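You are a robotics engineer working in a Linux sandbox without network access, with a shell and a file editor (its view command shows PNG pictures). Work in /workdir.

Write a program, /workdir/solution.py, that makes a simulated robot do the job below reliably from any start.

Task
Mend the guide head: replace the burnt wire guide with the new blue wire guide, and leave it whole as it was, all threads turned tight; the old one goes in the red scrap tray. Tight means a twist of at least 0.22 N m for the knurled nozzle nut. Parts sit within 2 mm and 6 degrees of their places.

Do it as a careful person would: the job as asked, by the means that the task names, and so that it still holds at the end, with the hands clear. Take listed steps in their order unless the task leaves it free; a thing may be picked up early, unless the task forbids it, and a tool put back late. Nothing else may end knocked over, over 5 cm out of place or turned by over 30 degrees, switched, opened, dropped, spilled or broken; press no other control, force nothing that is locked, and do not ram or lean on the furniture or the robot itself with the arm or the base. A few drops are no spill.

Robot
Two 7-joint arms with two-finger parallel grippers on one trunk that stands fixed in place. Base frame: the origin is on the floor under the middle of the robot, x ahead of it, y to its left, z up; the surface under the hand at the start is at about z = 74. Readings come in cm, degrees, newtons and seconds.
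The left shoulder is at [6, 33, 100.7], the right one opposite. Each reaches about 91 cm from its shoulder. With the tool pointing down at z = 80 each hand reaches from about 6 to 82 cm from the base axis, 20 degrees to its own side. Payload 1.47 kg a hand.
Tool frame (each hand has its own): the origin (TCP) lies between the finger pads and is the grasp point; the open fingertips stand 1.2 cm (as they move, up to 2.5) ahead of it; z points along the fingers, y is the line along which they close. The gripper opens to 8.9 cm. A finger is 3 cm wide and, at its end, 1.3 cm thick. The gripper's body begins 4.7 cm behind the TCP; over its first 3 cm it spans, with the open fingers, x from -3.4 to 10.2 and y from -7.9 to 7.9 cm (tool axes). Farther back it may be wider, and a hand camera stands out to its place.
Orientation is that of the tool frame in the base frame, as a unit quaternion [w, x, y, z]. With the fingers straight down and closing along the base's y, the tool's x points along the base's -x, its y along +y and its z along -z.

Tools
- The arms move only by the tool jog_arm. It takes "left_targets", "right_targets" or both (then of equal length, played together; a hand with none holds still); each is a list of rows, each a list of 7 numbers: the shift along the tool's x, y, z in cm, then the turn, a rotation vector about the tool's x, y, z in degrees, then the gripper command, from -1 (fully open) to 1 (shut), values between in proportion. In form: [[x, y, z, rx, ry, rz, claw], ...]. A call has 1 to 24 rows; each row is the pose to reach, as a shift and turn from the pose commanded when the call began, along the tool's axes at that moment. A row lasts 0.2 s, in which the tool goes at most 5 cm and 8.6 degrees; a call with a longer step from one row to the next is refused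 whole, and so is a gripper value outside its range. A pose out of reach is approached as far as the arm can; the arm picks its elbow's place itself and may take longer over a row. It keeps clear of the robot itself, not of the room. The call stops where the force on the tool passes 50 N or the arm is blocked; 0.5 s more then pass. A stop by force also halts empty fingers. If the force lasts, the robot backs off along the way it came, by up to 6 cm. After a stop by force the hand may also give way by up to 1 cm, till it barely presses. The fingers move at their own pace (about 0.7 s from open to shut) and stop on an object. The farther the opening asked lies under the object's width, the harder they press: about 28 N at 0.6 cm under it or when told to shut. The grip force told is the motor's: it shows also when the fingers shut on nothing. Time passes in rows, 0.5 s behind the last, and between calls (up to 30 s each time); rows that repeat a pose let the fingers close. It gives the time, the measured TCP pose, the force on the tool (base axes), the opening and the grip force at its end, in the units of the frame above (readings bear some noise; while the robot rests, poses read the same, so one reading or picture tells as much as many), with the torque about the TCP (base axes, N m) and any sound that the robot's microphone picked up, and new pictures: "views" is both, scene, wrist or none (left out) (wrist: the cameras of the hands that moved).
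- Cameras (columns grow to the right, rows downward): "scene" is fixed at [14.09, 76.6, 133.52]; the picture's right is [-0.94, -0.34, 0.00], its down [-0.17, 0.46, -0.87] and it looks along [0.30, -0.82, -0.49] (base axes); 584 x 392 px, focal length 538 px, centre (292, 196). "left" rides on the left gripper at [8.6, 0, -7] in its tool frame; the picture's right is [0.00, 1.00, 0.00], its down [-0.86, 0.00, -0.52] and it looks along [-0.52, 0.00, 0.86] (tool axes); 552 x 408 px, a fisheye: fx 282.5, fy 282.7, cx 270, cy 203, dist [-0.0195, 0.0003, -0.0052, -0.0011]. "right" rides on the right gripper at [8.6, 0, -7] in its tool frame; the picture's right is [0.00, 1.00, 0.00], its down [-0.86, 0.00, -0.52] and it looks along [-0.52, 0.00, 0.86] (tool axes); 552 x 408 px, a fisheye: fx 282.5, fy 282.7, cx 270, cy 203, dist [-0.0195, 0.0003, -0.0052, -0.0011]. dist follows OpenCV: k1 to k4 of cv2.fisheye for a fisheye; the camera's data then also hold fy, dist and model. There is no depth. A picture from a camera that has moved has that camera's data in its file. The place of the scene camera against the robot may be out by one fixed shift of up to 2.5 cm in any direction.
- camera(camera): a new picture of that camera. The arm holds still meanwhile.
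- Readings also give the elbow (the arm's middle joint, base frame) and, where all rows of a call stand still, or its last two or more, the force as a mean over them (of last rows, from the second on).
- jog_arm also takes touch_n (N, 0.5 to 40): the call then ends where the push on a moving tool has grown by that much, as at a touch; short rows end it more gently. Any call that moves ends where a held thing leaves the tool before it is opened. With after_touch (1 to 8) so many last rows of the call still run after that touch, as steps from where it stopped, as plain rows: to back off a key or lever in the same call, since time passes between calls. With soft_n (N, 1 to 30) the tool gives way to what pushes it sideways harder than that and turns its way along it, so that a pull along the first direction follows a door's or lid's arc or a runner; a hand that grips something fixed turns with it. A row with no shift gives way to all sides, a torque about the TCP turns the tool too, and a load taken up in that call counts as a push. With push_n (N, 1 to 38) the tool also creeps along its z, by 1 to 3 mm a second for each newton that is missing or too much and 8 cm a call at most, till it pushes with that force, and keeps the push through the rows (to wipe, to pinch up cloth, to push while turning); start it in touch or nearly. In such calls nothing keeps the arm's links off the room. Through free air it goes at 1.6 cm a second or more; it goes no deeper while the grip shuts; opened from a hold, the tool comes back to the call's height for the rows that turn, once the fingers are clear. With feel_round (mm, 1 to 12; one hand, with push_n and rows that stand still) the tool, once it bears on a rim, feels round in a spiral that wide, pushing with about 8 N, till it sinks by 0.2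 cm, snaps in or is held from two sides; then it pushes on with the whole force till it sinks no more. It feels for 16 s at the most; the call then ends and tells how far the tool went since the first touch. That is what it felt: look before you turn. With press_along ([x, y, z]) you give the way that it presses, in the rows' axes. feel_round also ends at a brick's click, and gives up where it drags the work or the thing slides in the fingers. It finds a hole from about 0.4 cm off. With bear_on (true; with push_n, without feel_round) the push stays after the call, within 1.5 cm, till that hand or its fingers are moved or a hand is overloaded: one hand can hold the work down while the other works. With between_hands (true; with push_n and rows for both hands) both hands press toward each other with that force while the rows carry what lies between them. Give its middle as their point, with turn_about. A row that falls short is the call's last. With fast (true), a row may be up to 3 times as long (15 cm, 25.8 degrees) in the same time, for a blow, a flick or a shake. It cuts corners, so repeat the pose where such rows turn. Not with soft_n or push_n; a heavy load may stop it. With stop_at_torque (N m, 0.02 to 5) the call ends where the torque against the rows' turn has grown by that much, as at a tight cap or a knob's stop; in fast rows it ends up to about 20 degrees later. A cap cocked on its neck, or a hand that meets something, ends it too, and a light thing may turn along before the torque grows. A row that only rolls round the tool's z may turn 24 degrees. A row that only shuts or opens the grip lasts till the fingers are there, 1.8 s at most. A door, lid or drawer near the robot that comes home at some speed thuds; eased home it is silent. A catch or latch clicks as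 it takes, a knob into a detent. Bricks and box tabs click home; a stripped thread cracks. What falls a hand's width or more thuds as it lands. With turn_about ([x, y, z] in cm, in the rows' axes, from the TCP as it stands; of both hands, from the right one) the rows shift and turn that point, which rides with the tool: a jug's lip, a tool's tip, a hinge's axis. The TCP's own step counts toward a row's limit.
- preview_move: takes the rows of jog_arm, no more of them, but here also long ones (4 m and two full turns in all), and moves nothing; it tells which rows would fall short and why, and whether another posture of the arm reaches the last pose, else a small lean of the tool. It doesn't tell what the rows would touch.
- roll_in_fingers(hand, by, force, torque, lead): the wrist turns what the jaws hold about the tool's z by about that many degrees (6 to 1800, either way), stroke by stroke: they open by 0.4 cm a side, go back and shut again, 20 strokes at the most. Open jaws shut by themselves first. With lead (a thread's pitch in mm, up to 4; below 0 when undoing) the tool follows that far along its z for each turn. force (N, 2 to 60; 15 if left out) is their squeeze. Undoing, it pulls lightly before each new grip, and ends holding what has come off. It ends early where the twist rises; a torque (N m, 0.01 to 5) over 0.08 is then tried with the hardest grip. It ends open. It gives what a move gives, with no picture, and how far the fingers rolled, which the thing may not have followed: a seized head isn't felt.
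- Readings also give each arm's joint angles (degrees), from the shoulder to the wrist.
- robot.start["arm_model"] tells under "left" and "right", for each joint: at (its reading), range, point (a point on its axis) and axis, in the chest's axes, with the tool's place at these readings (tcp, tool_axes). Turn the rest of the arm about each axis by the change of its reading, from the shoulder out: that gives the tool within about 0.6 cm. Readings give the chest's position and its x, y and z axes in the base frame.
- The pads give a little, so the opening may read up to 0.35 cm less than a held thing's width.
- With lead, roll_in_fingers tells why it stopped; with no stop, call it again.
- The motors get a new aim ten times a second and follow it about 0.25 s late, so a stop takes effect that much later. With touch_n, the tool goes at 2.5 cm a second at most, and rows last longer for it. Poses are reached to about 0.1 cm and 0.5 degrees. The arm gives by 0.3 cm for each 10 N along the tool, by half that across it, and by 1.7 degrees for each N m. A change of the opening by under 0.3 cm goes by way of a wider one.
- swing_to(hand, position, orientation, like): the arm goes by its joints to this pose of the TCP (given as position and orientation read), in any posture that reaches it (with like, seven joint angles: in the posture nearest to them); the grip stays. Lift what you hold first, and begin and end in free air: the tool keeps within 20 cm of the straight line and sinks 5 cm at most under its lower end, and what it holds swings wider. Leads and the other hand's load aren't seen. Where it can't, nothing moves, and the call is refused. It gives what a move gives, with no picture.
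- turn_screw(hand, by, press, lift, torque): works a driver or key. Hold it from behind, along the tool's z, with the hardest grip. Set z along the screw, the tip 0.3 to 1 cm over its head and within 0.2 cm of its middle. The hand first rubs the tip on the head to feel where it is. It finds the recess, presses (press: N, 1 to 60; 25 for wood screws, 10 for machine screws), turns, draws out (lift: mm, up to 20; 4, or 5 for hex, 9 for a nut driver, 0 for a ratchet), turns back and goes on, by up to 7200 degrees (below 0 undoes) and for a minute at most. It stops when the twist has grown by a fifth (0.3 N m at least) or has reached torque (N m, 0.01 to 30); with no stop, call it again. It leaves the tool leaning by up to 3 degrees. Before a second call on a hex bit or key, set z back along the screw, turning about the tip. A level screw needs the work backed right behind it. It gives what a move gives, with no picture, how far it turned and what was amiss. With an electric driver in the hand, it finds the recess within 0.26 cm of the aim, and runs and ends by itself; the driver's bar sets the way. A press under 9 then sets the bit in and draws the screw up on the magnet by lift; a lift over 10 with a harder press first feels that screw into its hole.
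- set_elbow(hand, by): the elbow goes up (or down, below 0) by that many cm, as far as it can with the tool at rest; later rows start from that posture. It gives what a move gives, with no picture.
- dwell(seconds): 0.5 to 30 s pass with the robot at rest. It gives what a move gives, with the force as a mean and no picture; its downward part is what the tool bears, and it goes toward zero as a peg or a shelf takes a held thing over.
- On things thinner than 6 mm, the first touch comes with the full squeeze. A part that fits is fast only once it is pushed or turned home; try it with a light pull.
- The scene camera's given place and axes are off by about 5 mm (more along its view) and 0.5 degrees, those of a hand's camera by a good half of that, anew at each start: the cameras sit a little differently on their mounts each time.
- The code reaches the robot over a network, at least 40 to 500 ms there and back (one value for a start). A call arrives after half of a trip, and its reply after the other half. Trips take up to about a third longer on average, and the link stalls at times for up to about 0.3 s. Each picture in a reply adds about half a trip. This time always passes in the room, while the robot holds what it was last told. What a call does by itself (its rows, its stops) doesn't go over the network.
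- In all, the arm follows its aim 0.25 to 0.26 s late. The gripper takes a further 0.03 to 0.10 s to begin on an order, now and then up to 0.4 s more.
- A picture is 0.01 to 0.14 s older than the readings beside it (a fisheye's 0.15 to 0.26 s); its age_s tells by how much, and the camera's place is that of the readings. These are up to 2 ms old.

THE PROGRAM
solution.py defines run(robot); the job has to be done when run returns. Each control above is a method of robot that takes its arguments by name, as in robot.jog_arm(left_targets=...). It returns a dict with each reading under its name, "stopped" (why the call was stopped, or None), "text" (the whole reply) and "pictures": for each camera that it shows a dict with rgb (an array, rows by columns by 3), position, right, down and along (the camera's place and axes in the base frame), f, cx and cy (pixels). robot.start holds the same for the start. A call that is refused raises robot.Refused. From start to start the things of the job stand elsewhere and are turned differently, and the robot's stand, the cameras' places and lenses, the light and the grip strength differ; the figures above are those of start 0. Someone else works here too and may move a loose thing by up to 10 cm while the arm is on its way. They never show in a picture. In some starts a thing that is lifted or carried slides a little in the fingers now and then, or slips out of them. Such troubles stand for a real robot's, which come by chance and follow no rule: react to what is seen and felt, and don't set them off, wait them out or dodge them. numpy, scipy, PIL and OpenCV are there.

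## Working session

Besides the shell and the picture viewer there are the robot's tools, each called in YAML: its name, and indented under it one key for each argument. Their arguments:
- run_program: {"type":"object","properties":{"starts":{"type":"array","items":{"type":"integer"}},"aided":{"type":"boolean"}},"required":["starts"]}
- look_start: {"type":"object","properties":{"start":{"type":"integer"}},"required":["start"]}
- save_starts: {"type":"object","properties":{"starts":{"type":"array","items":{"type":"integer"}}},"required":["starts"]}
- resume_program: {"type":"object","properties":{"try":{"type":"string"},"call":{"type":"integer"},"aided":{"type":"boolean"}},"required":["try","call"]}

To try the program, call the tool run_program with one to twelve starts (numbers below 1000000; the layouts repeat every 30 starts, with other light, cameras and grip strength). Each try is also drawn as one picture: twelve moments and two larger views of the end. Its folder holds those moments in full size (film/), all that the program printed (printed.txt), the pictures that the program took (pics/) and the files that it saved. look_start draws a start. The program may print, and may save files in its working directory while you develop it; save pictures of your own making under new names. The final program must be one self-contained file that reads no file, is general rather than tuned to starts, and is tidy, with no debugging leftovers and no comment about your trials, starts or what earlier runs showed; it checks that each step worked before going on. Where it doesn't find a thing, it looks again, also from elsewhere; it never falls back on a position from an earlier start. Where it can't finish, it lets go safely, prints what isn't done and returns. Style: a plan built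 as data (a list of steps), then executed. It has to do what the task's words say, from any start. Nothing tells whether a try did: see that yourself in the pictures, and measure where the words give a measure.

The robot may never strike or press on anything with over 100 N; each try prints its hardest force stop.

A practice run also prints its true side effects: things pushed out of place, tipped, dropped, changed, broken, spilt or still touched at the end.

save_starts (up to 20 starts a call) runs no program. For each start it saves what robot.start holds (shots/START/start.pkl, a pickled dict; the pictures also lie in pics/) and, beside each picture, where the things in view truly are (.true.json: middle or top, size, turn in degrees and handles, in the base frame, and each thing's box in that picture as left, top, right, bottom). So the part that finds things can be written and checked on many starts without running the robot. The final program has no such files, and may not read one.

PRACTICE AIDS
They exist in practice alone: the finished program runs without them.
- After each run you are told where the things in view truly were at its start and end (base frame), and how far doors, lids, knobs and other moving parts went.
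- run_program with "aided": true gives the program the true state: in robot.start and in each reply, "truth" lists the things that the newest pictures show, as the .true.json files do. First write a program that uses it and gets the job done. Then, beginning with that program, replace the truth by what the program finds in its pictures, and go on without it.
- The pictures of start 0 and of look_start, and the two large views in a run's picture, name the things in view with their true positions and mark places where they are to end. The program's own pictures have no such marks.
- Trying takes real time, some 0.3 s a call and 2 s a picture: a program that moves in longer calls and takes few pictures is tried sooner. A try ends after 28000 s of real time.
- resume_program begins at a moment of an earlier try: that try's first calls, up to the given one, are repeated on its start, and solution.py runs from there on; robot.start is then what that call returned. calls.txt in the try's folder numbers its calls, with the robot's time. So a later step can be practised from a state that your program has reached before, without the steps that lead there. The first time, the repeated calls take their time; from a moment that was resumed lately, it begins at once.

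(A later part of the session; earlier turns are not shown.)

```bash
cd /workdir && cat src/5_job.py
```

```text
TIGHT_TORQUE = 0.22
FIRM_TORQUE = 0.30
STROKE = 240
# Scores of a part's fit in the pictures: where it is expected, and where it is found anew.
SEEN = 0.25
SURE = 0.32


@dataclass
class Hold:
    """A part in the fingers: its pose in the tool frame and the opening that frees it."""
    part: Part
    local: Pose
    opening: float

    def pose(self, position, axes):
        return Pose(position + axes @ self.local.foot, axes @ self.local.axis)

    def points(self, stance):
        return surface_points(self.part, self.pose(stance.position, stance.axes))


class Job:
    """The steps of PLAN, and what is known about the scene while they run."""

    def __init__(self, robot):
        arms, centre = [Arm(robot, "right"), Arm(robot, "left")], np.array([45.0, 0.0, 75.0])
        board = np.vstack([centre] + [board_points(arm.first_view, centre) for arm in arms])
        self.arm, self.idle_arm = sorted(arms, key=lambda arm: -arm.share_in_reach(board))
        self.calibrated = self.scrapped = False
        self.head = Head(board.mean(axis=0), 0.0)
        self.tray = self.ground = self.hold = self.just_examined = None
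        self.stack = [OLD_GUIDE, RING, NOZZLE, NUT]
        self.loose = {}
        self.views = []

    @property
    def board_z(self):
        return self.head.foot[2]

    # What is where

    def pose(self, part):
        """The part's pose; it is searched for if that is not known."""
        if part not in self.stack and part not in self.loose:
            self.locate(part)
        return self.head.seat(part) if part in self.stack else self.loose[part]

    def forget(self, part):
        self.just_examined = None
        self.loose.pop(part, None)
        if part in self.stack:
            self.stack.remove(part)

    def in_tray(self, point):
        ground = self.ground
        return bool(self.tray) and ground.footprint(rectangle(*self.tray, 4.7, 3.7))[ground.cells(point)]

    def obstacles(self, *without):
        poses = {part: self.pose(part) for part in (*self.stack, *self.loose) if part not in without}
        return Obstacles(self.ground, self.head, self.tray, poses)

    def look_from(self, place, twist, height=24.0, pitch=0.0):
        """Takes a picture from high over `place`."""
        arm, z = self.arm, self.board_z + height
        self.mind_posture()
        if arm.position[2] < z - 1:
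            self.rise(z)
        arm.set_opening(FULL_OPENING)
        arm.move(arm.within_reach(arm.over(np.r_[place[:2], z], twist, pitch)), tolerance=None)
        return arm.look()

    def look_round(self, place):
        twists = sorted((45, 130, 215, 300), reverse=bool(self.arm.twist(self.arm.stance) > 180))
        return [self.look_from(place, twist) for twist in twists]

    def find_head(self):
        """Looks for the head where it should be, then all over the bench."""
        places = [np.array([x, y, self.board_z]) for x in (38, 58) for y in (0, -25, 25)]
        for place in [self.head.foot] + places:
            quality, head = spot_head(self.look_from(place, 45), place, 22)
            if quality > 0.45:
                return head
        raise Trouble("the guide head is not in sight")

    def track_head(self, view):
        """Follows a small shift of the head."""
        head, _, agreeing = adjust_head(self.head, [view], self.arm.mount, HEAD_MARKS, False)
        if agreeing < 4:
            raise Trouble("the head is not where it was")
        if np.linalg.norm(head.foot - self.head.foot) > 0.07:
            self.head = head

    def calibrate(self, head, views):
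        """Measures the camera's mount and the board's height and colour on the head."""
        arm, marks = self.arm, HEAD_MARKS + [ORIFICE] * (NOZZLE in self.stack)
        near_views = [self.look_from(head.foot, twist, 18.5, pitch)
                      for twist, pitch in ((190, -20), (110, 0), (45, 20))]
        head, mount, agreeing = adjust_head(head, views + near_views, arm.mount, marks, True)
        if agreeing < 25:
            raise Trouble("the head cannot be made out")
        arm.mount, arm.board_colour, self.calibrated = mount, views[0].balance(), True
        for view in views:
            view.board_colour = arm.board_colour
        return head

    def lookouts(self):
        """Places to search from: over the head, then in rings round it."""
        yield self.head.foot
        for radius in (16, 30):
            for angle in (90, 270, 0, 180):
                yield self.head.point(radius * heading(angle) * (0.6, 1, 1))

    def locate(self, part):
        """Searches for a part by colour and shape, and makes sure of its pose from nearby."""
        if not self.views:
            self.survey()
        rejected = []
        for number, lookout in enumerate(self.lookouts()):
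            views = self.look_round(lookout) if number else self.views
            for place in likely_places(part, views, self.obstacles(), 6):
                if any(np.linalg.norm(place - other) < 2.5 for other in rejected):
                    continue
                quality, guess = free_fit(part, place, self.clearest(part, place, views), 40, 2)
                if quality > SEEN:
                    near_views = self.examine(part, guess.at(part.height / 2))
                    if near_views:
                        self.ground = Ground(self.views + near_views, self.head, self.tray, self.loose)
                        return
                    rejected.append(place)
        raise Trouble(f"the {part.name} is not in sight")

    def examine(self, part, middle):
        """Records the part if near views show it at about `middle`, and then returns these views."""
        views = self.look_closely(middle)
        quality, pose = free_fit(part, middle, views, 25, 6)
        if quality < SURE:
            return []
        self.record(part, pose)
        self.just_examined = part
        return views

    @staticmethod
    def clearest(part, place, views):
        """The three views that show most of the part's colour at `place`."""
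        patch = level_grid(place, part.radius, 0.2)
        return sorted(views, key=lambda view: -view.sample(view.likeness(part.colour), patch).mean())[:3]

    def look_closely(self, place):
        """Pictures of `place` from a hand's breadth above it, from three sides."""
        arm, views = self.arm, []
        self.mind_posture()
        for twist in sorted((50, 170, 290), reverse=bool(arm.twist(arm.stance) > 180)):
            stance = arm.within_reach(arm.over(place + 9 * UP, twist))
            gap = self.obstacles().hand_gap(stance, arm.opening, 1.5)
            self.travel(stance.shifted(max(1.5 - gap, 0) * UP), tolerance=None)
            views.append(arm.look())
        return views

    def record(self, part, pose):
        """Notes a part's pose, set right if it sits in the head or stands on level ground."""
        level = self.ground.level[self.ground.cells(pose.foot)]
        if pose.tilt < 5 and np.linalg.norm(pose.foot - self.head.seat(part).foot) < 0.25:
            self.stack.append(part)
        elif pose.tilt < 10 and abs(pose.foot[2] - level) < 0.3:
            self.loose[part] = Pose(np.r_[pose.at(part.height / 2)[:2], level], UP)
        else:
            self.loose[part] = pose

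    def sight(self, part, pose, view, reach, least=SEEN):
        """The pose in which `view` shows a part that should be near `pose`."""
        quality, seen = slide_fit(part, pose, [view], LEVEL, reach)
        if quality < SURE and part is self.just_examined:
            return pose  # Three near views count for more than a poor one.
        if quality < least:
            self.forget(part)
            raise Trouble(f"the {part.name} is not where it was")
        return seen

    def check_seat(self, part, view, redo=None):
        seat = self.head.seat(part)
        quality, seen = slide_fit(part, seat, [view], LEVEL, 0.8)
        if quality < SEEN or np.linalg.norm(seen.foot - seat.foot) > 0.2:
            self.forget(part)
            raise Trouble(f"the {part.name} does not sit in its place", redo)

    # Moving, taking and putting

    def rise(self, z):
        """Goes straight up, gently at first."""
        arm = self.arm
        start, lift = arm.stance, min(z - arm.position[2], 2.5)
        if lift > 0.5 and arm.feel_to(start.shifted(lift * UP), 0.3, 7):
            raise Trouble("something holds the hand down")
        arm.move(start.at_height(z), tolerance=None)

    def mind_posture(self):
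        """Brings a contorted arm back to its plain posture; the hand goes high up for it."""
        if self.arm.contorted:
            self.rise(self.board_z + 33)
            self.arm.swing_elbow_up()

    def travel(self, goal, tolerance=0.3):
        """Goes up as far as the way needs, across, and gently down to `goal`."""
        arm, obstacles = self.arm, self.obstacles()
        start, goal = arm.stance, arm.unwound(goal)
        across = np.linalg.norm((goal.position - start.position)[:2])
        if across > 0.5 or np.abs(goal.axes - start.axes).max() > 0.1:
            z = max(start.position[2], goal.position[2])
            for share in np.linspace(0, 1, 40):
                stance = arm.within_reach(start.toward(goal, share).at_height(z))
                lowest = hand_points(arm.opening)[0] @ stance.axes.T + stance.position
                if self.hold:
                    lowest = np.vstack([lowest, self.hold.points(stance)])
                z += max(0, 1.0 - obstacles.hand_gap(stance, arm.opening, 1.0),
                         1.3 - obstacles.gap(lowest, 1.0), self.board_z + 3.8 - lowest[:, 2].min())
            self.rise(z)
            arm.move(goal.at_height(z), tolerance=None)
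        if arm.feel_to(goal, 0.5):
            raise Trouble("the hand touched something on its way down")
        if tolerance:
            arm.move(goal, tolerance)

    def take(self, part, grasp):
        """Grips a part, looking again from just above it and once more before the fingers shut."""
        arm, pose = self.arm, self.pose(part)
        self.views = []
        self.mind_posture()
        arm.set_opening(grasp.opening)
        self.travel(grasp.stance.shifted(5 * UP))
        view = arm.look()
        if part in self.stack:
            self.track_head(view)
        seen = self.sight(part, pose, view, 1.5)
        if np.linalg.norm(seen.foot - pose.foot) > 0.7:
            self.forget(part)
            raise Trouble(f"the {part.name} has moved")
        stance = grasp.stance.shifted(seen.foot - pose.foot)
        arm.move(stance.shifted(5 * UP), tolerance=0.1)
        if arm.feel_to(stance, 0.25):
            if arm.position[2] - stance.position[2] > 0.3:
                self.forget(part)
                raise Trouble(f"the fingers touched something beside the {part.name}")
            stance = stance.at_height(arm.position[2] + 0.12)
        pose, seen = seen, self.sight(part, seen, arm.look(), 0.6, least=SEEN / 2)
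        arm.move(stance.shifted(seen.foot - pose.foot), tolerance=0.05)
        self.forget(part)
        arm.grip(min(grasp.width, part.width), grasp.width)
        local = Pose((seen.foot - arm.position) @ arm.axes, seen.axis @ arm.axes)
        if abs(local.axis[1]) < 0.15:
            local.axis = unit(local.axis * (1, 0, 1))
        local.foot[1] -= local.at(part.height / 2)[1]
        self.hold = Hold(part, local, grasp.opening)

    def ways_to_take(self, part, *without):
        arm, pose = self.arm, self.pose(part)
        obstacles = self.obstacles(part, *without)
        return grasps(part, pose, arm, obstacles) or grasps(part, pose, arm, obstacles, skew_attitudes)

    def best_grasp(self, part):
        """The best way to take a part; another part that is in the way is moved first."""
        options = self.ways_to_take(part)
        for other in [] if options else [other for other in self.loose if other is not part]:
            if self.ways_to_take(part, other) and self.ways_to_take(other):
                self.shift(other, self.ways_to_take(other)[0])
                options = self.ways_to_take(part)
                break
        if not options:
            self.forget(part)
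            raise OutOfReach(f"the fingers cannot get at the {part.name}")
        return options[0]

    def shift(self, part, grasp):
        """Brings a part to a free place."""
        self.take(part, grasp)
        self.park(grasp.put_pitch, grasp.leaves_upright)

    def held_pose(self, view):
        """The pose of the held part, allowing for a slide down the fingers."""
        arm, hold = self.arm, self.hold
        expected = hold.pose(arm.position, arm.axes)
        _, pose = slide_fit(hold.part, Pose(expected.foot - 0.3 * UP, expected.axis), [view], [UP], 0.5)
        hold.local.foot = (pose.foot - arm.position) @ arm.axes
        return pose

    def put_stances(self, place, pitches, obstacles):
        """Stances that rest the held part on `place`, the best first."""
        arm, hold, found = self.arm, self.hold, []
        for pitch in pitches:
            for yaw in arm.yaw_for(place, 50) + np.arange(0, 360, 15):
                stance = Stance(np.zeros(3), yaw, pitch)
                middle = hold.pose(stance.position, stance.axes).at(hold.part.height / 2)
                fingertips = hand_points(hold.opening)[0] @ stance.axes[2]
                lowest = min(hold.points(stance)[:, 2].min(), fingertips.min() - 0.1)
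                stance = stance.shifted(place - (middle[0], middle[1], lowest))
                if arm.reaches(stance):
                    room = obstacles.room(stance, hold.opening)
                    turn = abs(arm.twist(stance) - arm.twist(arm.stance))
                    found += [(turn / 200 + abs(pitch) / 20 - 2 * room, stance)] if room >= 0.5 else []
        return [stance for _, stance in sorted(found, key=lambda entry: entry[0])]

    def put(self, stance, play):
        """Lowers the held part till it bears, within `play` of `stance`, and lets go."""
        arm, hold = self.arm, self.hold
        self.travel(stance.shifted((play + 0.3) * UP))
        if not arm.feel_to(stance.shifted(-play * UP), 0.12, 3):
            raise Trouble(f"the {hold.part.name} found nothing to stand on")
        self.release()
        self.rise(arm.position[2] + 4)
        return hold.pose(stance.position, stance.axes)

    def release(self):
        self.arm.set_opening(self.hold.opening)
        self.hold, self.views = None, []

    def park(self, pitch, upright=True):
        """Sets the held part down on a free place; lying, it is laid so that it can be stood up."""
        arm, hold, obstacles = self.arm, self.hold, self.obstacles()

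        def stances():
            for place in islice(obstacles.free_places(arm, self.head), 25):
                yield from self.put_stances(place, [pitch], obstacles)

        def handy(stance):
            following = grasps(hold.part, hold.pose(stance.position, stance.axes), arm, obstacles)
            return following and following[0].leaves_upright and following[0].cost < 6

        stance = next(stances() if upright else chain(filter(handy, stances()), stances()), None)
        if not stance:
            raise Trouble(f"there is no free place for the {hold.part.name}")
        pose = self.put(stance, 1.0)
        if upright and pitch == 0 and pose.tilt < 3:
            self.record(hold.part, pose)
        else:
            self.examine(hold.part, pose.at(hold.part.height / 2))

    def tray_stance(self):
        """A stance that rests the held part on the tray's floor, in the middle if that can be."""
        if not self.tray:
            raise Trouble("the red tray is not in sight")
        obstacles, middle = self.obstacles(), self.tray[0] + 0.2 * UP
        for offset in sorted(level_grid(np.zeros(3), 1.5, 1.5).reshape(-1, 3), key=np.linalg.norm):
            stances = self.put_stances(middle + offset, range(-45, 31, 5), obstacles)
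            if stances:
                return stances[0]
        raise OutOfReach("the red tray is out of reach")

    def take_upright(self, part):
        """Grips a part from straight above; one that lies or stands badly is first stood up."""
        for _ in range(5):
            grasp, pose = self.best_grasp(part), self.pose(part)
            if pose.tilt == 0 and grasp.stance.pitch == 0 and grasp.leaves_upright:
                return self.take(part, grasp)
            self.shift(part, grasp)
        raise Trouble(f"the {part.name} cannot be stood up")

    def stroke_ends(self):
        """The yaws between which the wrist turns the nut, the lower one first."""
        return sorted(self.arm.yaw_for(self.head.foot, twist) for twist in (50, 50 + STROKE))

    def regrip_nut(self, yaw, z):
        """Lets go of the nut, turns the hand to `yaw` and grips it again."""
        arm = self.arm
        if abs(arm.stance.yaw - yaw) < 10:
            return
        arm.set_opening(NUT.width + 1.2)
        arm.roll(arm.stance.yaw - yaw, 20)
        arm.move(Stance(np.r_[self.head.foot[:2], z], yaw), tolerance=0.04)
        arm.grip(NUT.width, NUT.width)

    def nut_grip_z(self):
        return self.head.seat(NUT).foot[2] + NUT.grip_height + fingertip_reach(NUT.width)

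    def take_nut(self):
        """Grips the nut where it sits on the head."""
        if NUT not in self.stack:
            self.stack.append(NUT)
        stance = self.arm.over(np.r_[self.head.foot[:2], self.nut_grip_z()])
        self.take(NUT, Grasp(stance, NUT.width + 1.6, NUT.width, 0, True, 0))

    def twist_home(self):
        """Twists the seated nut on in small steps; gives the highest torque that it bore at rest.

        Single readings chatter, so the torque is the mean of all readings of two steps.
        """
        arm, readings, torque = self.arm, [], 0.0
        self.regrip_nut(self.stroke_ends()[1], self.nut_grip_z())
        for _ in range(20):
            arm.roll(4, 2)
            for _ in range(8):
                arm.jog(np.zeros((2, 6)))
                readings.append(arm.read("torque")[2])
            torque = max(torque, sum(readings[-16:]) / 16)
            if torque >= FIRM_TORQUE:
                break
        return torque

    # The steps

    def survey(self):
        """Looks at the head and everything round it afresh."""
        arm = self.arm
        if not self.calibrated:
            self.idle_arm.rest()
        head = self.find_head()
        if not arm.reaches(arm.over(head.foot + 15 * UP)):
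            raise OutOfReach("the head is out of reach")
        views = self.look_round(head.foot)
        if self.calibrated:
            head, _, agreeing = adjust_head(head, views, arm.mount, HEAD_MARKS, False)
            if agreeing < 10:
                raise Trouble("the head cannot be made out")
        else:
            head = self.calibrate(head, views)
        self.head, self.views, self.tray = head, views, find_tray(views, head.foot)
        for part, pose in list(self.loose.items()):
            if max(score(part, pose, [view], blur=1)[0] for view in views) < SURE:
                self.forget(part)
        self.ground = Ground(views, head, self.tray, self.loose)

    def unscrew(self, nut):
        """Turns the nut until a light pull lifts it; it stays in the fingers."""
        arm = self.arm
        self.take_nut()
        for stroke in range(10):
            self.regrip_nut(self.stroke_ends()[0], self.nut_grip_z() + 0.1 * min(stroke, 4))
            if arm.roll(-STROKE, 15, THREAD_PITCH):
                raise Trouble("the nut does not turn")
            if stroke >= 4 and not arm.feel_to(arm.stance.shifted(0.7 * UP), 0.1):
                self.hold.local.foot[:2] = 0
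                return
        raise Trouble("the nut does not come off")

    def set_aside(self, part):
        """Takes a part off the head and stands it on the board."""
        if self.hold:
            return self.park(0)
        if np.linalg.norm((self.pose(part).foot - self.head.foot)[:2]) < 12:
            self.shift(part, self.best_grasp(part))

    def scrap(self, part):
        """Lays the part on the floor of the red tray."""
        arm = self.arm
        if self.scrapped:
            return
        if self.in_tray(self.pose(part).foot) and not self.ways_to_take(part):
            return
        self.take(part, self.best_grasp(part))
        self.hold.opening = min(self.hold.opening, arm.held_width + 1.0)
        for _ in range(3):
            stance = self.tray_stance()
            self.travel(stance.shifted(9 * UP))
            before, self.tray = self.tray, find_tray([arm.look()], self.head.foot)
            if self.tray and np.linalg.norm(self.tray[0] - before[0]) < 1.2:
                break
        else:
            raise Trouble("the red tray does not stay in place")
        pose = self.put(stance, 1.5)
        inside = level_grid(pose.at(part.height / 2), 2.5, 0.2)
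        view = arm.look()
        if view.sample(view.likeness("red"), inside).mean() < 0.2:
            raise Trouble(f"the {part.name} is not in the tray")
        self.scrapped = True

    def fit(self, part):
        """Puts a part into the head, down to its seat."""
        arm = self.arm
        self.pose(part)
        if part in self.stack:
            return
        self.take_upright(part)
        hold = self.hold
        yaw = self.stroke_ends()[1] if part is NUT else arm.yaw_for(self.head.foot, 50)

        def over_seat(height):
            axes = Stance(self.head.foot, yaw).axes
            return Stance(self.head.seat(part).foot + height * UP - axes @ hold.local.foot, yaw)

        top = max([HEAD_BLOCKS[-1][2]] + [below.seat_height + below.height for below in self.stack])
        self.travel(arm.within_reach(over_seat(top - part.seat_height + 2.5).shifted(3.5 * heading(yaw))))
        view = arm.look()
        self.track_head(view)
        for below in self.stack[-1:]:
            self.check_seat(below, view, redo=("fit", below))
        self.held_pose(view)
        self.travel(over_seat(top - part.seat_height + 0.8), tolerance=0.05)
        self.held_pose(arm.look())
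        if not arm.feel_to(over_seat(part.entry_depth + 0.25), 0.15):
            arm.move(over_seat(part.entry_depth + 0.25), tolerance=0.025)
            arm.feel_to(over_seat(-0.4), 0.1)
        depth = self.head.seat(part).foot[2] + (0.65 if part is NUT else 0.2)
        if self.held_pose(arm.look()).foot[2] > depth:
            arm.jog(np.zeros((2, 6)), push_n=8, feel_round=3)
            if self.held_pose(arm.look()).foot[2] > depth:
                raise Trouble(f"the {part.name} does not go in")
        if part is not NUT:
            self.release()
            self.stack.append(part)
            self.rise(arm.position[2] + 4)
            self.check_seat(part, arm.look())

    def tighten(self, nut):
        """Runs the nut down and twists it till it is firm, or twice found tight; checks how it sits."""
        arm, torques = self.arm, [0.0, 0.0]
        if not self.hold:
            self.take_nut()
        for stroke in range(10):
            self.regrip_nut(self.stroke_ends()[1], self.nut_grip_z() + 0.1 * max(4 - stroke, 0))
            if arm.roll(STROKE, 15, THREAD_PITCH, stop_at_torque=0.12):
                torques = sorted([*torques, self.twist_home()])
            if torques[-1] >= FIRM_TORQUE or torques[-2] >= TIGHT_TORQUE:
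                break
        self.release()
        self.stack.append(nut)
        self.rise(arm.position[2] + 6)
        view = arm.look()
        self.track_head(view)
        self.check_seat(nut, view, redo=("unscrew", nut))
        if torques[-1] < TIGHT_TORQUE:
            raise Trouble("the nut does not get tight")
        print(f"The nut bears {torques[-1]:.2f} N m.")

    # After trouble, and at the end

    def let_go(self):
        """Sets down what the hand still holds: on a free place, or else right below."""
        arm = self.arm
        if self.hold and arm.held_width:
            with suppress(Trouble):
                self.park(arm.stance.pitch)
        if self.hold and arm.held_width:
            arm.feel_to(arm.stance.at_height(self.board_z), 0.3, 3)
            self.release()
        self.hold = None

    def withdraw(self):
        """Empties the hand and takes it up, clear of the work."""
        self.let_go()
        self.rise(max(self.arm.position[2], self.board_z + 24))
        self.arm.set_opening(FULL_OPENING)

    def recover(self, trouble):
        self.withdraw()
        if isinstance(trouble, OutOfReach):
            self.arm, self.idle_arm, self.calibrated = self.idle_arm, self.arm, False
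        self.survey()


def describe(step):
    return " ".join([step[0].replace("_", " ")] + [part.name for part in step[1:]])


def run(robot):
    job, index, trouble, troubles = Job(robot), 0, None, Counter()
    while index < len(PLAN) and max(troubles.values(), default=0) < 4 and troubles.total() < 20:
        action, *parts = PLAN[index]
        try:
            if trouble:
                job.recover(trouble)
            getattr(job, action)(*parts)
            index, trouble = index + 1, None
        except (Trouble, robot.Refused) as error:
            trouble, report = error, f"{describe(PLAN[index])}: {error}"
            print(report)
            troubles[report] += 1
            if getattr(trouble, "redo", None):
                index = PLAN.index(trouble.redo)
    try:
        job.withdraw()
    except (Trouble, robot.Refused) as error:
        print(f"withdraw: {error}")
    if index < len(PLAN):
        print("Not done:", "; ".join(describe(step) for step in PLAN[index:]))
    else:
        print("Done: the new guide is in the head and the burnt one in the tray.")
```

```bash
cd /workdir && cat src/4_map.py
```

```text
CELL = 0.25


def disc(radius):
    size = 2 * round(radius / CELL) + 1
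    return cv2.getStructuringElement(cv2.MORPH_ELLIPSE, (size, size))


def distance_from(mask):
    return ndimage.distance_transform_edt(~mask) * CELL


def largest_patch(mask):
    labels, count = ndimage.label(mask)
    return labels == 1 + np.bincount(labels.ravel())[1:].argmax() if count else mask


def rectangle(centre, yaw, half_x, half_y):
    corners = np.array([(-1, -1, 0), (1, -1, 0), (1, 1, 0), (-1, 1, 0)]) * (half_x, half_y, 0)
    return centre + corners @ turn_z(yaw).T


def enclose(points):
    """Middle, size and yaw of the smallest rectangle round level points."""
    middle, size, yaw = cv2.minAreaRect(points[:, :2].astype(np.float32))
    return np.r_[middle, points[0, 2]], np.array(size), yaw


def surface_points(part, pose):
    """Points round all the rims of a part."""
    first = unit(np.cross(pose.axis, (0.48, 0.64, 0.6)))
    angles = np.radians(np.arange(0, 360, 10))[:, None]
    ring = np.cos(angles) * first + np.sin(angles) * np.cross(pose.axis, first)
    return np.vstack([pose.at(z) + r * ring for r, z, _ in part.outline])


def board_points(view, centre):
    """Where the view shows the blue board, as points at the height of `centre`."""
    grid = level_grid(centre, 60, 0.5)
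    blue = view.sample(view.likeness("board"), grid) > 0.5
    return grid[largest_patch(ndimage.binary_opening(blue, iterations=4))]


def find_tray(views, centre):
    """The red tray's middle and the yaw of its long side, or None."""
    grid, found = level_grid(centre, 45, CELL), []
    for view in views:
        red = [view.sample(view.likeness("red"), grid + z * UP) > 0.25 for z in (0, 2.4)]
        patch = largest_patch(ndimage.binary_closing(red[0], iterations=2)
                              & ndimage.binary_closing(red[1], iterations=2))
        if patch.sum() * CELL ** 2 > 40:
            middle, size, yaw = enclose(grid[patch])
            misfit = abs(max(size) - 9.8) + abs(min(size) - 7.8)
            found.append((misfit, middle, yaw + 90 * (size[0] < size[1])))
    misfit, *tray = min(found, key=lambda entry: entry[0], default=(np.inf,))
    return tray if misfit < 2.5 else None


class Ground:
    """The board, the bench and the unnamed things on them, as heights on a grid round the head."""

    def __init__(self, views, head, tray, poses):
        self.grid = level_grid(head.foot, 45, CELL)
        self.z = head.foot[2]
        blue, green = (np.any([view.sample(view.likeness(colour), grid) > 0.5 for view in views], axis=0)
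                       for colour, grid in (("board", self.grid), ("bench", self.grid - UP)))
        middle, size, yaw = enclose(self.grid[largest_patch(ndimage.binary_opening(blue, iterations=4))])
        self.board = self.footprint(rectangle(middle, yaw, *size / 2))
        self.level = np.where(self.board, self.z, self.z - 1).astype(np.float32)
        known = self.footprint(rectangle(head.foot, head.yaw, 6.2, 7.7))
        # Things on the board are low; off it they may rise steeply, as the standing leaflet does.
        rise = 1.9 + 2.5 * (distance_from(self.board) - 3).clip(0, 10)
        if tray:
            rim = rectangle(*tray, 5.6, 4.6)
            known |= self.footprint(rim)
            for view in views:
                rise[self.shadow(np.vstack([rim, rim + 2.6 * UP]), view.origin)] = 1.9
        for part, pose in poses.items():
            points = surface_points(part, pose)
            known |= np.all([self.shadow(points, view.origin) for view in views], axis=0)
        self.taken = ndimage.binary_opening(~(blue | green | known), iterations=2)
        self.heights = np.where(self.taken, self.z + rise, self.level).astype(np.float32)

    def cells(self, points):
        """Row and column of each point."""
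        index = ((points - self.grid[0, 0]) / CELL).round().astype(int).clip(0, len(self.grid) - 1)
        return index[..., 1], index[..., 0]

    def footprint(self, points):
        mask = np.zeros(self.grid.shape[:2], np.uint8)
        cv2.fillConvexPoly(mask, cv2.convexHull(np.c_[self.cells(points)[::-1]].astype(np.int32)), 1)
        return mask > 0

    def shadow(self, points, eye):
        """The cells that `points` hide from `eye`, with a margin."""
        cast = eye + (points - eye) * ((eye[2] - self.z) / (eye[2] - points[:, 2:]))
        return cv2.dilate(self.footprint(cast).astype(np.uint8), disc(0.75)) > 0


def lattice(xs, ys, zs, step):
    ticks = [np.linspace(low, high, int(np.ceil((high - low) / step)) + 1) for low, high in (xs, ys, zs)]
    return np.stack(np.meshgrid(*ticks), -1).reshape(-1, 3)


@lru_cache(maxsize=None)
def hand_points(opening):
    """Points that fill the fingertips, and points that fill the rest of the hand, in the tool frame."""
    tip, inner = fingertip_reach(opening), opening / 2
    tips = lattice((-1.5, 1.5), (inner, inner + 1.3), (tip - 2.5, tip), 0.5)
    links = lattice((-1.5, 1.5), (inner, inner + 3.2), (-4.7, tip - 2.5), 1.1)
    body = lattice((-3.4, 10.2), (-7.9, 7.9), (-7.7, -4.7), 1.5)
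    back = lattice((-5.2, 11.0), (-7.9, 7.9), (-12.0, -8.0), 2.0)
    wrist = lattice((-5.5, 5.5), (-5.5, 5.5), (-28.0, -14.0), 2.8)
    return np.vstack([tips, tips * (1, -1, 1)]), np.vstack([links, links * (1, -1, 1), body, back, wrist])


class Obstacles:
    """The ground with the head, the tray and the given parts on it."""

    def __init__(self, ground, head, tray, poses):
        self.ground = ground
        self.heights = ground.heights.copy()
        self.grown = {}
        for half_x, half_y, height in HEAD_BLOCKS:
            self.add(ground.footprint(rectangle(head.foot, head.yaw, half_x, half_y)), ground.z + height)
        if tray:
            outer, inner = (ground.footprint(rectangle(*tray, 5 - wall, 4 - wall)) for wall in (0, 0.6))
            self.add(outer & ~inner, ground.z + (2.6 if ground.board[outer].all() else 3.3))
        for part, pose in poses.items():
            points = surface_points(part, pose)
            self.add(ground.footprint(points), points[:, 2].max())

    def add(self, mask, height):
        self.heights[mask] = np.maximum(self.heights[mask], height)

    def gap(self, points, margin):
        """How far the points stay over everything within `margin` of them."""
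        if margin not in self.grown:
            self.grown[margin] = cv2.dilate(self.heights, disc(margin))
        return (points[:, 2] - self.grown[margin][self.ground.cells(points)]).min()

    def hand_gap(self, stance, opening, margin):
        tips, rest = (stance.position + points @ stance.axes.T for points in hand_points(round(opening, 1)))
        return min(self.gap(tips, margin), self.gap(rest, margin + 0.5) - 0.3)

    def room(self, stance, opening):
        """The widest sideways margin that the hand has in a stance; 0 if it does not fit."""
        room = 0
        for margin in (0.25, 0.5, 1.0, 1.5):
            if self.hand_gap(stance, opening, margin) < 0:
                break
            room = margin
        return room

    def free_places(self, arm, head):
        """Level places with space round them, the handiest first."""
        ground = self.ground
        free = distance_from(self.heights > ground.level)
        from_edge = np.maximum(distance_from(ground.board), distance_from(~ground.board))
        from_head = np.linalg.norm((ground.grid - head.foot)[..., :2], axis=2)
        from_shoulder = np.linalg.norm((ground.grid - arm.shoulder)[..., :2], axis=2)
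        cost = (from_head + 4 * (6.5 - free).clip(0) + 3 * (4.5 - from_edge).clip(0) + 10 * ~ground.board
                + 3 * (from_shoulder - 63).clip(0) + 3 * (35 - from_shoulder).clip(0))
        cost[(free < 3.5) | (from_edge < 2.5) | (from_head < 11.5) | (from_shoulder > 68)] = np.inf
        while np.isfinite(cost).any():
            cell = np.unravel_index(cost.argmin(), cost.shape)
            yield np.r_[ground.grid[cell][:2], ground.level[cell]]
            cost[np.linalg.norm(ground.grid - ground.grid[cell], axis=2) < 4] = np.inf


def likely_places(part, views, obstacles, count):
    """The places in space where the views agree on a patch of the part's colour and size."""
    ground = obstacles.ground
    weight = np.where(distance_from(ground.board) < 8, 1, 0.6 * (distance_from(~ground.taken) < 2.5))
    named = np.where(ground.taken, ground.z, obstacles.heights).astype(np.float32)
    highest = cv2.dilate(named, disc(2)) + 3.5
    lowest = cv2.erode(np.where(ground.taken, ground.level, obstacles.heights), disc(1))
    levels, size = ground.z + np.arange(-0.4, 12.5, 0.7), min(part.width, 3) / 2 / CELL
    volume = []
    for z in levels:
        patches = []
        for view in views:
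            colour = view.sample(view.likeness(part.colour), ground.grid + (z - ground.z) * UP)
            narrow, wide = (cv2.GaussianBlur(colour, (0, 0), share * size) for share in (0.6, 1.8))
            patches.append(np.sqrt((narrow - wide).clip(0)))
        volume.append(np.sort(patches, axis=0)[-3:].mean(axis=0) * weight * (lowest < z) * (z < highest))
    volume, places = np.array(volume), []
    while len(places) < count and volume.max() > 0.1:
        level, *cell = np.unravel_index(volume.argmax(), volume.shape)
        places.append(np.r_[ground.grid[tuple(cell)][:2], levels[level]])
        near = np.linalg.norm((ground.grid - places[-1])[..., :2], axis=2) < 0.8 + part.radius
        volume[max(level - 4, 0):level + 5, near] = 0
    return places


PITCH_LIMITS = (-62, 33)


@dataclass
class Grasp:
    """A way to take a part; `put_pitch` is the pitch at which to set it down again."""
    stance: Stance
    opening: float
    width: float
    put_pitch: float
    leaves_upright: bool
    cost: float


def pinches(part, pose, yaw, pitch, lean):
    """Where the fingers can close on a part in one attitude, as (stance, width, weakness)."""
    stance = Stance(np.zeros(3), yaw, pitch)
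    if lean is not None and abs(pitch + lean) <= 15:
        reach = fingertip_reach(part.width) - 0.3
        yield stance.shifted(pose.at(part.grip_height + 0.3) - reach * stance.axes[:, 2]), part.width, 0
        return
    points = surface_points(part, pose) @ stance.axes
    low, high = points[:, 1].min(), points[:, 1].max()
    contacts = np.array([points[abs(points[:, 1] - end) < 0.06].mean(axis=0) for end in (low, high)])
    play = 1.5 - abs(contacts[0, 0] - contacts[1, 0]) / 2
    for side in np.array([-1, -0.6, 0, 0.6, 1]) * (play - 0.35):
        for depth in (0.27, 0.5, 0.8):
            tcp = (contacts[:, 0].mean() + side, (low + high) / 2,
                   contacts[:, 2].max() + depth - fingertip_reach(high - low))
            yield stance.shifted(stance.axes @ tcp), high - low, 0.8 - min(depth, play - abs(side))


def square_attitudes(part, pose, first_yaw):
    """Attitudes with the fingers closing square to the part's axis, and how to set it down then.

    Each is (yaw, pitch, lean, put_pitch, leaves_upright, cost), where `lean` is the part's tilt
    toward the yaw. A part that is upside down is turned onto its side first.
    """
    standing = min(pose.tilt, 180 - pose.tilt) < 7
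    bearing = np.degrees(np.arctan2(pose.axis[1], pose.axis[0]))
    for yaw in first_yaw + np.arange(0, 360, 15) if standing else (bearing, bearing + 180):
        lean = np.degrees(np.arctan2(pose.axis @ heading(yaw), pose.axis[2]))
        for pitch in (*range(-60, 31, 5), *PITCH_LIMITS):
            wanted = pitch + lean
            upright = abs(wanted - np.clip(wanted, *PITCH_LIMITS)) < 0.35 * part.tipping_angle
            if not upright:
                wanted = wanted - np.copysign(90, lean) if abs(lean) > 130 else pitch
            put_pitch = np.clip(wanted, *PITCH_LIMITS)
            yield yaw, pitch, lean, put_pitch, upright, 20 * (not upright) + abs(wanted - put_pitch) / 5


def skew_attitudes(part, pose, first_yaw):
    """Attitudes that take no heed of the part's axis; they only get it out of a tight spot."""
    for yaw in first_yaw + np.arange(0, 360, 15):
        skew = abs(np.sin(2 * np.arcsin(pose.axis @ heading(yaw + 90))))
        for pitch in (0, -15, 15, -30, 30):
            yield yaw, pitch, None, pitch, False, 40 + 2 * skew


def grasps(part, pose, arm, obstacles, attitudes=square_attitudes):
    """The ways to take a part however it lies, the best first: those that can stand it up lead."""
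    found = []
    for yaw, pitch, lean, put_pitch, upright, cost in attitudes(part, pose, arm.yaw_for(pose.foot, 50)):
        cost += abs(pitch) / 20 + (pitch != 0)
        for stance, width, weakness in pinches(part, pose, yaw, pitch, lean):
            for slack in (1.6, 0.8) if arm.reaches(stance) else ():
                room = obstacles.room(stance, width + slack)
                if room:
                    total = cost + 3 * weakness + abs(arm.twist(stance) - 50) / 400 - 2 * min(room, slack)
                    found.append(Grasp(stance, width + slack, width, put_pitch, upright, total))
    return sorted(found, key=lambda grasp: grasp.cost)
```

```bash
cd /workdir && cat dev/harness.py dev/drops.py dev/d1.py dev/sw.py dev/wt.py src/build.sh sm.py cl.py lc.py
```

```text
# ---- development harness ----
import pickle, traceback, time, builtins
_OUT=open('out.txt','w')
def log(*a):
    _OUT.write(' '.join(np.array2string(x,precision=2,suppress_small=True) if isinstance(x,np.ndarray) else (f'{x:.2f}' if isinstance(x,(float,np.floating)) else str(x)) for x in a)+'\n'); _OUT.flush()
def print(*a): log('>>',*a); builtins.print(*a)
_KEYS={'knurled':NUT,'jet':NOZZLE,'retaining':RING,'burnt':OLD_GUIDE,'blue':NEW_GUIDE}
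class _Proxy:
    def __init__(s,r): s.r=r; s.start=r.start; s.Refused=r.Refused; s.calls=[]; s.truth={}; s.hook=None; s.note(r.start)
    def note(s,rep):
        for t in rep.get('truth') or []:
            if 'centre' in t and not any(x in t['name'] for x in('case','board','leaf')): s.truth[t['name'].split()[0]]=t
    def __getattr__(s,n):
        def f(**k):
            if s.hook and n=='jog_arm': s.hook(k)
            rep=getattr(s.r,n)(**k); s.note(rep); c=dict(rep)
            c['pictures']={m:{**{a:b for a,b in P.items() if a!='rgb'},'png':cv2.imencode('.png',P['rgb'])[1]} for m,P in (rep.get('pictures') or {}).items()}
            s.calls.append((n,k,c))
            if rep.get('stopped') and 'limit' in rep['stopped']: log('   FORCE STOP',len(s.calls),rep['stopped'])
            if 'out of reach' in rep.get('text',''): log('   short',len(s.calls),[l for l in rep['text'].split('\n') if 'out of reach' in l][0][-90:])
            return rep
        return f
def _truth(part):
    t=_P.truth.get([k for k in _KEYS if _KEYS[k] is part][0]); return (np.array(t['centre']),t['tilt']) if t else (np.zeros(3),None)
def _wrap(cls,name,before=None,after=None):
    g=getattr(cls,name) if cls else globals()[name]
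    def f(*a,**k):
        if before: before(*a,**k)
        t=time.time(); r=g(*a,**k)
        if after: after(r,time.time()-t,*a,**k)
        return r
    setattr(cls,name,f) if cls else globals().__setitem__(name,f)
for _n in {s[0] for s in PLAN}|{'recover'}:
    _wrap(Job,_n,lambda j,*p,_n=_n: log(f'[{len(_P.calls)}] t',j.arm.reading['time_s'],_n,j.arm.side,*[getattr(x,'name','') for x in p]))
def _cmp(part,pose):
    c,t=_truth(part); m=pose.at(part.height/2); return ('at',m,'tilt',round(pose.tilt))+(('err',m-c,'true tilt',t) if t is not None else ())
_wrap(None,'slide_fit',after=lambda r,dt,part,pose,views,d,reach: log(f'    [{len(_P.calls)}] slide',part.name.split()[-1],len(d),reach,'q',r[0],'moved',r[1].foot-pose.foot,*_cmp(part,r[1])[4:]))
_wrap(None,'free_fit',after=lambda r,dt,part,mid,views,sp,keep: log(f'    [{len(_P.calls)}] free',sp,'q',r[0],*_cmp(part,r[1]),'dt',dt))
_wrap(None,'adjust_head',after=lambda r,dt,head,views,mount,marks,cal: log(f'    [{len(_P.calls)}] head',r[0].foot,float(r[0].yaw),'moved',r[0].foot-head.foot,'n',r[2],*((r[1]-mount,) if cal else ())))
_wrap(None,'spot_head',after=lambda r,dt,*a: log('    spot',r[0],r[1].foot,r[1].yaw))
_wrap(None,'find_tray',after=lambda r,dt,*a: log('    tray',*(r or [None]),_P.truth.get('red',{}).get('centre')))
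_wrap(Job,'take',lambda j,part,g: log(f'  [{len(_P.calls)}] take',j.arm.side,g.stance.position,'twist',j.arm.twist(g.stance),'pitch',g.stance.pitch,'put',float(g.put_pitch),g.leaves_upright,'open',g.opening,'cost',float(g.cost)),lambda r,dt,j,*a: log('    hold',j.hold.local.foot,'w',j.arm.held_width))
_wrap(Job,'put',lambda j,st,play: log(f'  [{len(_P.calls)}] put',st.position,'twist',j.arm.twist(st),'pitch',float(st.pitch)))
_wrap(Job,'held_pose',after=lambda r,dt,j,v: log('      held vs seat',r.foot-j.head.seat(j.hold.part).foot,'F',j.arm.read('contact_force')))
_wrap(Job,'twist_home',after=lambda r,dt,j: log('      torque',r,'turned',j.stroke_ends()[1]-j.arm.stance.yaw))
_wrap(Arm,'jog',lambda a,rows,views='none',**k: 'feel_round' in k and log('      FEEL ROUND'))
_run=run
def setup(): pass
def run(robot):
    global _P
    _P=_Proxy(robot); setup()
    try: _run(_P)
    except Exception:
        log(traceback.format_exc()); builtins.print('EXC',traceback.format_exc()[-400:])
    finally:
        pickle.dump((robot.start,_P.calls),open('calls.pkl','wb'))

# forced drops (development only)
import zlib
def setup():
    seed=zlib.crc32(np.array(_P.start['right_position']).tobytes())+SEED
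    rng=np.random.default_rng(seed); state={'job':None,'step':None,'todo':{}}
    for step in DROPS(rng): state['todo'][step]=state['todo'].get(step,0)+1
    for _n in ('set_aside','scrap','fit'):
        _wrap(Job,_n,lambda j,p,_n=_n: state.update(job=j,step=(_n,p),n=0))
    def hook(k):
        j=state['job']
        if not j or not j.hold or not state['todo'].get(state['step']) or 'touch_n' in k or 'push_n' in k: return
        rows=k[j.arm.side+'_targets']; far=np.linalg.norm(rows[-1][:3])
        if far<3 or rows[-1][6]<0.99: return
        if np.linalg.norm(rows[-1][:2])<2 and rng.random()<0.7: return
        if state['step'][0]=='fit' and np.linalg.norm(rows[-1][:2])>5 and rng.random()<0.3: return
        state['todo'][state['step']]-=1
        i=int(rng.integers(0,max(len(rows)-1,1))); i=(0 if state['step'][0]!='fit' else max(len(rows)-3,0)) if rng.random()<0.4 else i; claw=1-2*(j.arm.held_width+0.7)/FULL_OPENING
        while len(rows)<min(i+7,24): rows.append(list(rows[-1]))
        for r in rows[i:i+3]: r[6]=float(claw)
        log('   DROP',len(_P.calls),state['step'][1].name,'row',i,'of',len(rows),j.arm.position+j.arm.axes@np.array(rows[i][:3]))
    _P.hook=hook
SEED=2
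def DROPS(rng):
    S=[('set_aside',NUT),('set_aside',NOZZLE),('set_aside',RING),('scrap',OLD_GUIDE),('fit',NEW_GUIDE),('fit',RING),('fit',NOZZLE),('fit',NUT)]
    return [S[i] for i in rng.permutation(8)[:2]]

# forced change of arm (development only)
_setup0=setup
def setup():
    _setup0()
    rng=np.random.default_rng(zlib.crc32(np.array(_P.start['left_position']).tobytes())+SEED); n={'k':int(rng.integers(1,7))}
    def before(j,*a):
        n['k']-=1
        if n['k']==0: raise OutOfReach('forced')
    _wrap(Job,rng.choice(['best_grasp','put']),before)

# weigh the head once (development only)
def _weigh(r,dt,j):
    if getattr(j,'weighed',0) or j.arm.side!='right': return
    j.weighed=1; s=j.arm.stance
    for f in (7,12):
        log('   WEIGH',f,j.arm.feel_to(s.shifted(1.0*UP),0.3,f),j.arm.position-s.position,j.arm.read('contact_force'))
    j.arm.move(s,0.05)
_wrap(Job,'take_nut',after=_weigh)
#!/bin/bash
cd /workdir; cat src/[0-9]_*.py > mend.py
if [ -n "$1" ]; then cat mend.py "$@" > solution.py; fi
import sys,re,glob
run=sys.argv[1]
for d in sorted(glob.glob(f'runs/{run}_start*')):
    T=open(d+'/out.txt').read().split('\n'); print('==',d, 'left' if any('take left' in l for l in T) else 'right')
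    for l in T:
        q=re.search(r'slide \w+ 2 .* q ([\d.]+)',l)
        if l.startswith('>>') or 'FEEL' in l or 'FORCE' in l or 'short' in l or 'Error' in l or 'free 20' in l or (q and float(q[1])<0.26) or ('take' in l and ('pitch 0' not in l or 'True' not in l)) or ('put [' in l and 'pitch 0.00' not in l) or 'DROP' in l or 'WEIGH' in l: print(l[:170])
    print('   torque',[l.split()[1] for l in T if 'torque' in l and '>>' not in l])
import pickle,numpy as np,sys
d,side,a,b=sys.argv[1],sys.argv[2],int(sys.argv[3]),int(sys.argv[4])
st,calls=pickle.load(open(f'runs/{d}/calls.pkl','rb'))
for i in range(a,b):
    n,k,c=calls[i]
    kk=' '.join(f'{x}={y}' if 'targets' not in x else f'{len(y)}x{np.round(y[-1],1).tolist()}' for x,y in k.items() if x!='views')
    print(i+1,kk,'|',c[side+'_position'],'F',c[side+'_contact_force'],'w',c[side+'_width'],(np.round(c[side+'_joint angles']).astype(int).tolist() if len(sys.argv)>5 else ''),(c['stopped'] or '')[:60],c.get('sound') or '')
from mend import *
import pickle,re
from PIL import Image
from mont import mont
np.set_printoptions(precision=2,suppress=True,linewidth=200)
KEYS={'knurled':NUT,'jet':NOZZLE,'retaining':RING,'burnt':OLD_GUIDE,'blue':NEW_GUIDE}
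class R: pass
def load(d):
    st,calls=pickle.load(open(f'runs/{d}/calls.pkl','rb')); T=open(f'runs/{d}/out.txt').read()
    side='left' if 'take left' in T else 'right'
    r=R(); r.start=st; arm=Arm(r,side)
    m=re.search(r'\[(\d+)\] head \[(.*?)\] (\S+) moved .* n \d+ \[(.*?)\]',T); ncal=int(m[1])
    head=Head(np.array(m[2].split(),float),float(m[3])); mount=arm.mount+np.array(m[4].split(),float)
    V={}; truth={}; TR={}
    for i,(n,k,c) in enumerate(calls):
        for t in c.get('truth') or []:
            if 'centre' in t and not any(x in t['name'] for x in('case','board','leaf')): truth[t['name'].split()[0]]=t
        if side in c['pictures']: V[i+1]=(c['pictures'][side],np.array(c[side+'_position'])); TR[i+1]=dict(truth)
    def mk(i,bc=None):
        P,p=V[i]; v=View({**P,'rgb':cv2.imdecode(P['png'],1)},p,mount,bc); v.truth=TR[i]; v.n=i; return v
    bc=mk([i for i in V if i<=ncal][-7]).balance()
    r.head,r.arm,r.calls,r.ids,r.view,r.T=head,arm,calls,list(V),lambda i: mk(i,bc),T
    r.before=lambda n,k=3: [r.view(i) for i in [i for i in V if i<=n][-k:]]
    return r
def overlay(v,part,pose,half=2.8,size=260,draw=True,field=None):
    c=pose.at(part.height/2); uv=v.project(c); s=size/(2*half*v.picture['f']/np.linalg.norm(c-v.origin))
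    src=(255*(v.rgb/255)**0.7).astype(np.uint8) if field is None else np.dstack([(255*field).clip(0,255).astype(np.uint8)]*3)
    M=np.array([[s,0,size/2-s*uv[0]],[0,s,size/2-s*uv[1]]]); im=cv2.warpAffine(src,M,(size,size),flags=cv2.INTER_CUBIC)
    if draw:
        E,T,S,C=visible_shape(part,pose,v.origin)
        for q in (v.project(c+E)-uv)*s+size/2: cv2.circle(im,tuple(int(x) for x in q.round()),1,(255,0,0),-1)
    return im
def grid(rows,f):
    w=max(len(r) for r in rows); Image.fromarray(np.vstack([np.hstack(r+[r[0]*0]*(w-len(r))) for r in rows])).save(f)
```

```bash
cd /workdir && ls runs/027_start11 runs/027_start3; sed -n 1,400p runs/027_start11/out.txt | tail -90 | cut -c1-220
```

```text
runs/027_start11:
calls.pkl
calls.txt
film
film.png
out.txt
pics
printed.txt
solution.py

runs/027_start3:
calls.pkl
calls.txt
film
film.png
out.txt
pics
printed.txt
solution.py
  [497] take left [32.97 21.02 78.01] twist 245.00 pitch 0 put 0.00 True open 4.00 cost -2.51
    [504] slide nozzle 2 1.50 q 0.98 moved [0.05 0.02 0.  ] err [0.01 0.04 0.01] true tilt 0
    [507] slide nozzle 2 0.60 q 0.72 moved [0.02 0.   0.  ] err [0.03 0.04 0.01] true tilt 0
    hold [0.03 0.   2.97] w 2.39
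    [521] head [32.96  8.02 75.02] 0.04 moved [-0.01  0.01  0.  ] n 8
    [521] slide ring 2 0.80 q 0.73 moved [-0.02 -0.04  0.  ] err [-0.05 -0.04  0.07] true tilt 0
    [521] slide nozzle 1 0.50 q 0.44 moved [0.  0.  0.3] err [-0.    0.02  0.04] true tilt 1
      held vs seat [3.44 0.41 2.92] F [ 0.3 -0.5  0. ]
    [530] slide nozzle 1 0.50 q 0.41 moved [0.   0.   0.31] err [-0.01  0.05  0.03] true tilt 0
      held vs seat [-0.08  0.04  1.22] F [-0.3 -1.1 -0.8]
    [536] slide nozzle 1 0.50 q 0.42 moved [0.  0.  0.3] err [0.06 0.02 0.02] true tilt 0
      held vs seat [ 0.09 -0.09  0.01] F [ 0.1 -0.4  0.5]
    [540] slide nozzle 2 0.80 q 0.75 moved [ 0.09 -0.08  0.  ] err [0.05 0.02 0.02] true tilt 0
[540] t 1021.00 fit left nozzle nut
  [540] take left [44.47  8.02 77.7 ] twist 185.00 pitch 0 put 0.00 True open 6.10 cost -2.66
    [546] slide nut 2 1.50 q 0.52 moved [-0.03  0.01  0.  ] err [-0.06 -0.07 -0.06] true tilt 0
    [549] slide nut 2 0.60 q 0.29 moved [0.03 0.1  0.  ] err [-0.03  0.03 -0.06] true tilt 0
    hold [0.03 0.   2.7 ] w 4.62
   DROP 556 nozzle nut row 9 of 16 [33.74  5.31 91.94]
>> fit nozzle nut: the part left the fingers
[558] t 1060.10 recover left 
[561] t 1065.20 survey left
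    spot 0.81 [32.97  7.91 75.02] -2
    [572] head [32.96  8.01 75.02] 0.03 moved [-0.01  0.1   0.  ] n 31
    tray [34.49 -9.16 75.02] 167.47 [34.4, -9.0, 76.2]
[572] t 1088.20 fit left nozzle nut
[572] t 1088.20 locate left nozzle nut
    [572] free 40 q 0.51 at [54.29 -7.89 75.35] tilt 179 err [-0.11  0.01  0.05] true tilt 180 dt 1.71
    [585] free 25 q 0.53 at [54.27 -7.93 75.39] tilt 175 err [-0.13 -0.03  0.09] true tilt 180 dt 3.00
  [585] take left [54.86 -7.99 76.59] twist 34.62 pitch 20 put 33.00 False open 6.06 cost 37.14
    [596] slide nut 2 1.50 q 0.32 moved [-0.08  0.01  0.  ] err [-0.21 -0.02  0.09] true tilt 180
    [599] slide nut 2 0.60 q 0.24 moved [-0.07  0.03  0.  ] err [-0.28  0.01  0.09] true tilt 180
    hold [ 0.76  0.   -0.13] w 4.49
  [606] put [44.3   7.71 78.33] twist 275.42 pitch 33.00
>> fit nozzle nut: the part left the fingers
[609] t 1196.80 recover left 
[612] t 1201.80 survey left
    spot 0.82 [32.76  7.81 75.02] 0
    [631] head [32.96  8.02 75.02] 0.01 moved [0.2  0.21 0.  ] n 31
    tray [34.48 -9.14 75.02] 167.20 [34.4, -9.0, 76.2]
[631] t 1235.50 fit left nozzle nut
[631] t 1235.50 locate left nozzle nut
    [631] free 40 q 0.43 at [ 54.52 -10.69  75.32] tilt 178 err [-0.08  0.01  0.02] true tilt 180 dt 1.76
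    [646] free 25 q 0.52 at [ 54.43 -10.73  75.4 ] tilt 174 err [-0.17 -0.03  0.1 ] true tilt 180 dt 2.66
  [646] take left [ 54.08 -10.69  76.7 ] twist 35.09 pitch 15 put 33.00 False open 5.23 cost 33.93
    [657] slide nut 2 1.50 q 0.36 moved [-0.16  0.04  0.  ] err [-0.33  0.01  0.1 ] true tilt 180
    [660] slide nut 2 0.60 q 0.16 moved [0.28 0.02 0.  ] err [-0.06  0.03  0.1 ] true tilt 180
    hold [-0.22  0.    0.13] w 4.47
  [667] put [44.82  8.69 78.16] twist 274.05 pitch 33.00
>> fit nozzle nut: the part left the fingers
[673] t 1362.90 recover left 
[676] t 1367.80 survey left
    spot 0.82 [32.96  7.92 75.02] -2
    [687] head [32.96  8.02 75.02] 0.03 moved [0.  0.1 0. ] n 31
    tray [34.51 -9.12 75.02] 167.74 [34.4, -9.0, 76.2]
[687] t 1390.70 fit left nozzle nut
[687] t 1390.70 locate left nozzle nut
    [687] free 40 q 0.63 at [43.55  6.25 76.4 ] tilt 179 err [-0.05 -0.05  0.1 ] true tilt 180 dt 1.63
    [701] free 25 q 0.44 at [43.61  6.24 76.28] tilt 179 err [ 0.01 -0.06 -0.02] true tilt 180 dt 2.66
  [701] take left [43.65  6.32 77.74] twist 274.86 pitch 30 put -59.31 False open 5.99 cost 21.11
    [713] slide nut 2 1.50 q 0.37 moved [-0.02 -0.01  0.  ] err [-0.01 -0.08 -0.02] true tilt 180
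    [716] slide nut 2 0.60 q 0.52 moved [-0.02  0.05  0.  ] err [-0.02 -0.02 -0.02] true tilt 180
    hold [0.06 0.   0.31] w 4.47
  [721] put [44.91  5.48 77.47] twist 108.28 pitch -59.31
    [744] free 25 q 0.69 at [44.46  4.01 77.28] tilt 91 err [-0.04  0.01 -0.02] true tilt 90 dt 2.72
  [744] take left [44.67  4.7  78.53] twist 288.83 pitch 30 put -61.07 True open 5.99 cost 0.10
    [750] slide nut 2 1.50 q 0.47 moved [ 0.03 -0.06  0.  ] err [-0.01 -0.04 -0.02] true tilt 90
    [753] slide nut 2 0.60 q 0.28 moved [0.36 0.43 0.  ] err [ 0.35  0.39 -0.02] true tilt 90
    hold [-1.09  0.    2.04] w 4.50
  [758] put [45.05  9.13 77.44] twist 93.44 pitch -61.07
    [781] free 25 q 0.48 at [44.07  7.23 76.29] tilt 179 err [-0.03  0.03 -0.01] true tilt 180 dt 2.88
  [781] take left [44.13  7.33 77.79] twist 274.84 pitch 30 put -59.28 False open 6.04 cost 20.12
    [792] slide nut 2 1.50 q 0.41 moved [0.02 0.01 0.  ] err [-0.02  0.04 -0.01] true tilt 180
    [795] slide nut 2 0.60 q 0.51 moved [0.02 0.03 0.  ] err [-0.    0.07 -0.01] true tilt 180
    hold [0.03 0.   0.32] w 4.50
  [798] put [44.91  5.48 77.47] twist 108.28 pitch -59.28
    [821] free 25 q 0.69 at [44.46  4.01 77.21] tilt 91 err [-0.04  0.01  0.01] true tilt 90 dt 2.73
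  [821] take left [44.85  5.3  78.2 ] twist 288.69 pitch 30 put -60.92 True open 5.99 cost 0.10
    [827] slide nut 2 1.50 q 0.46 moved [ 0.02 -0.04  0.  ] err [-0.02 -0.03  0.01] true tilt 90
    [830] slide nut 2 0.60 q 0.30 moved [0.38 0.54 0.  ] err [0.35 0.51 0.01] true tilt 90
    hold [-1.74  0.    2.11] w 4.44
  [837] put [44.93  8.9  77.58] twist 93.76 pitch -60.92
    [864] free 25 q 0.45 at [44.37  8.08 76.28] tilt 178 err [-0.03 -0.02 -0.02] true tilt 180 dt 3.08
  [864] take left [44.54  8.82 77.58] twist 289.07 pitch 30 put -58.75 False open 6.03 cost 20.10
    [870] slide nut 2 1.50 q 0.39 moved [-0.12 -0.11  0.  ] err [-0.15 -0.12 -0.02] true tilt 180
    [873] slide nut 2 0.60 q 0.48 moved [0.22 0.18 0.  ] err [ 0.07  0.06 -0.02] true tilt 180
    hold [-0.63  0.    0.69] w 4.61
  [880] put [44.8   9.48 78.11] twist 108.23 pitch -58.75
>> fit nozzle nut: the part left the fingers
>> Not done: fit nozzle nut; tighten nozzle nut
```

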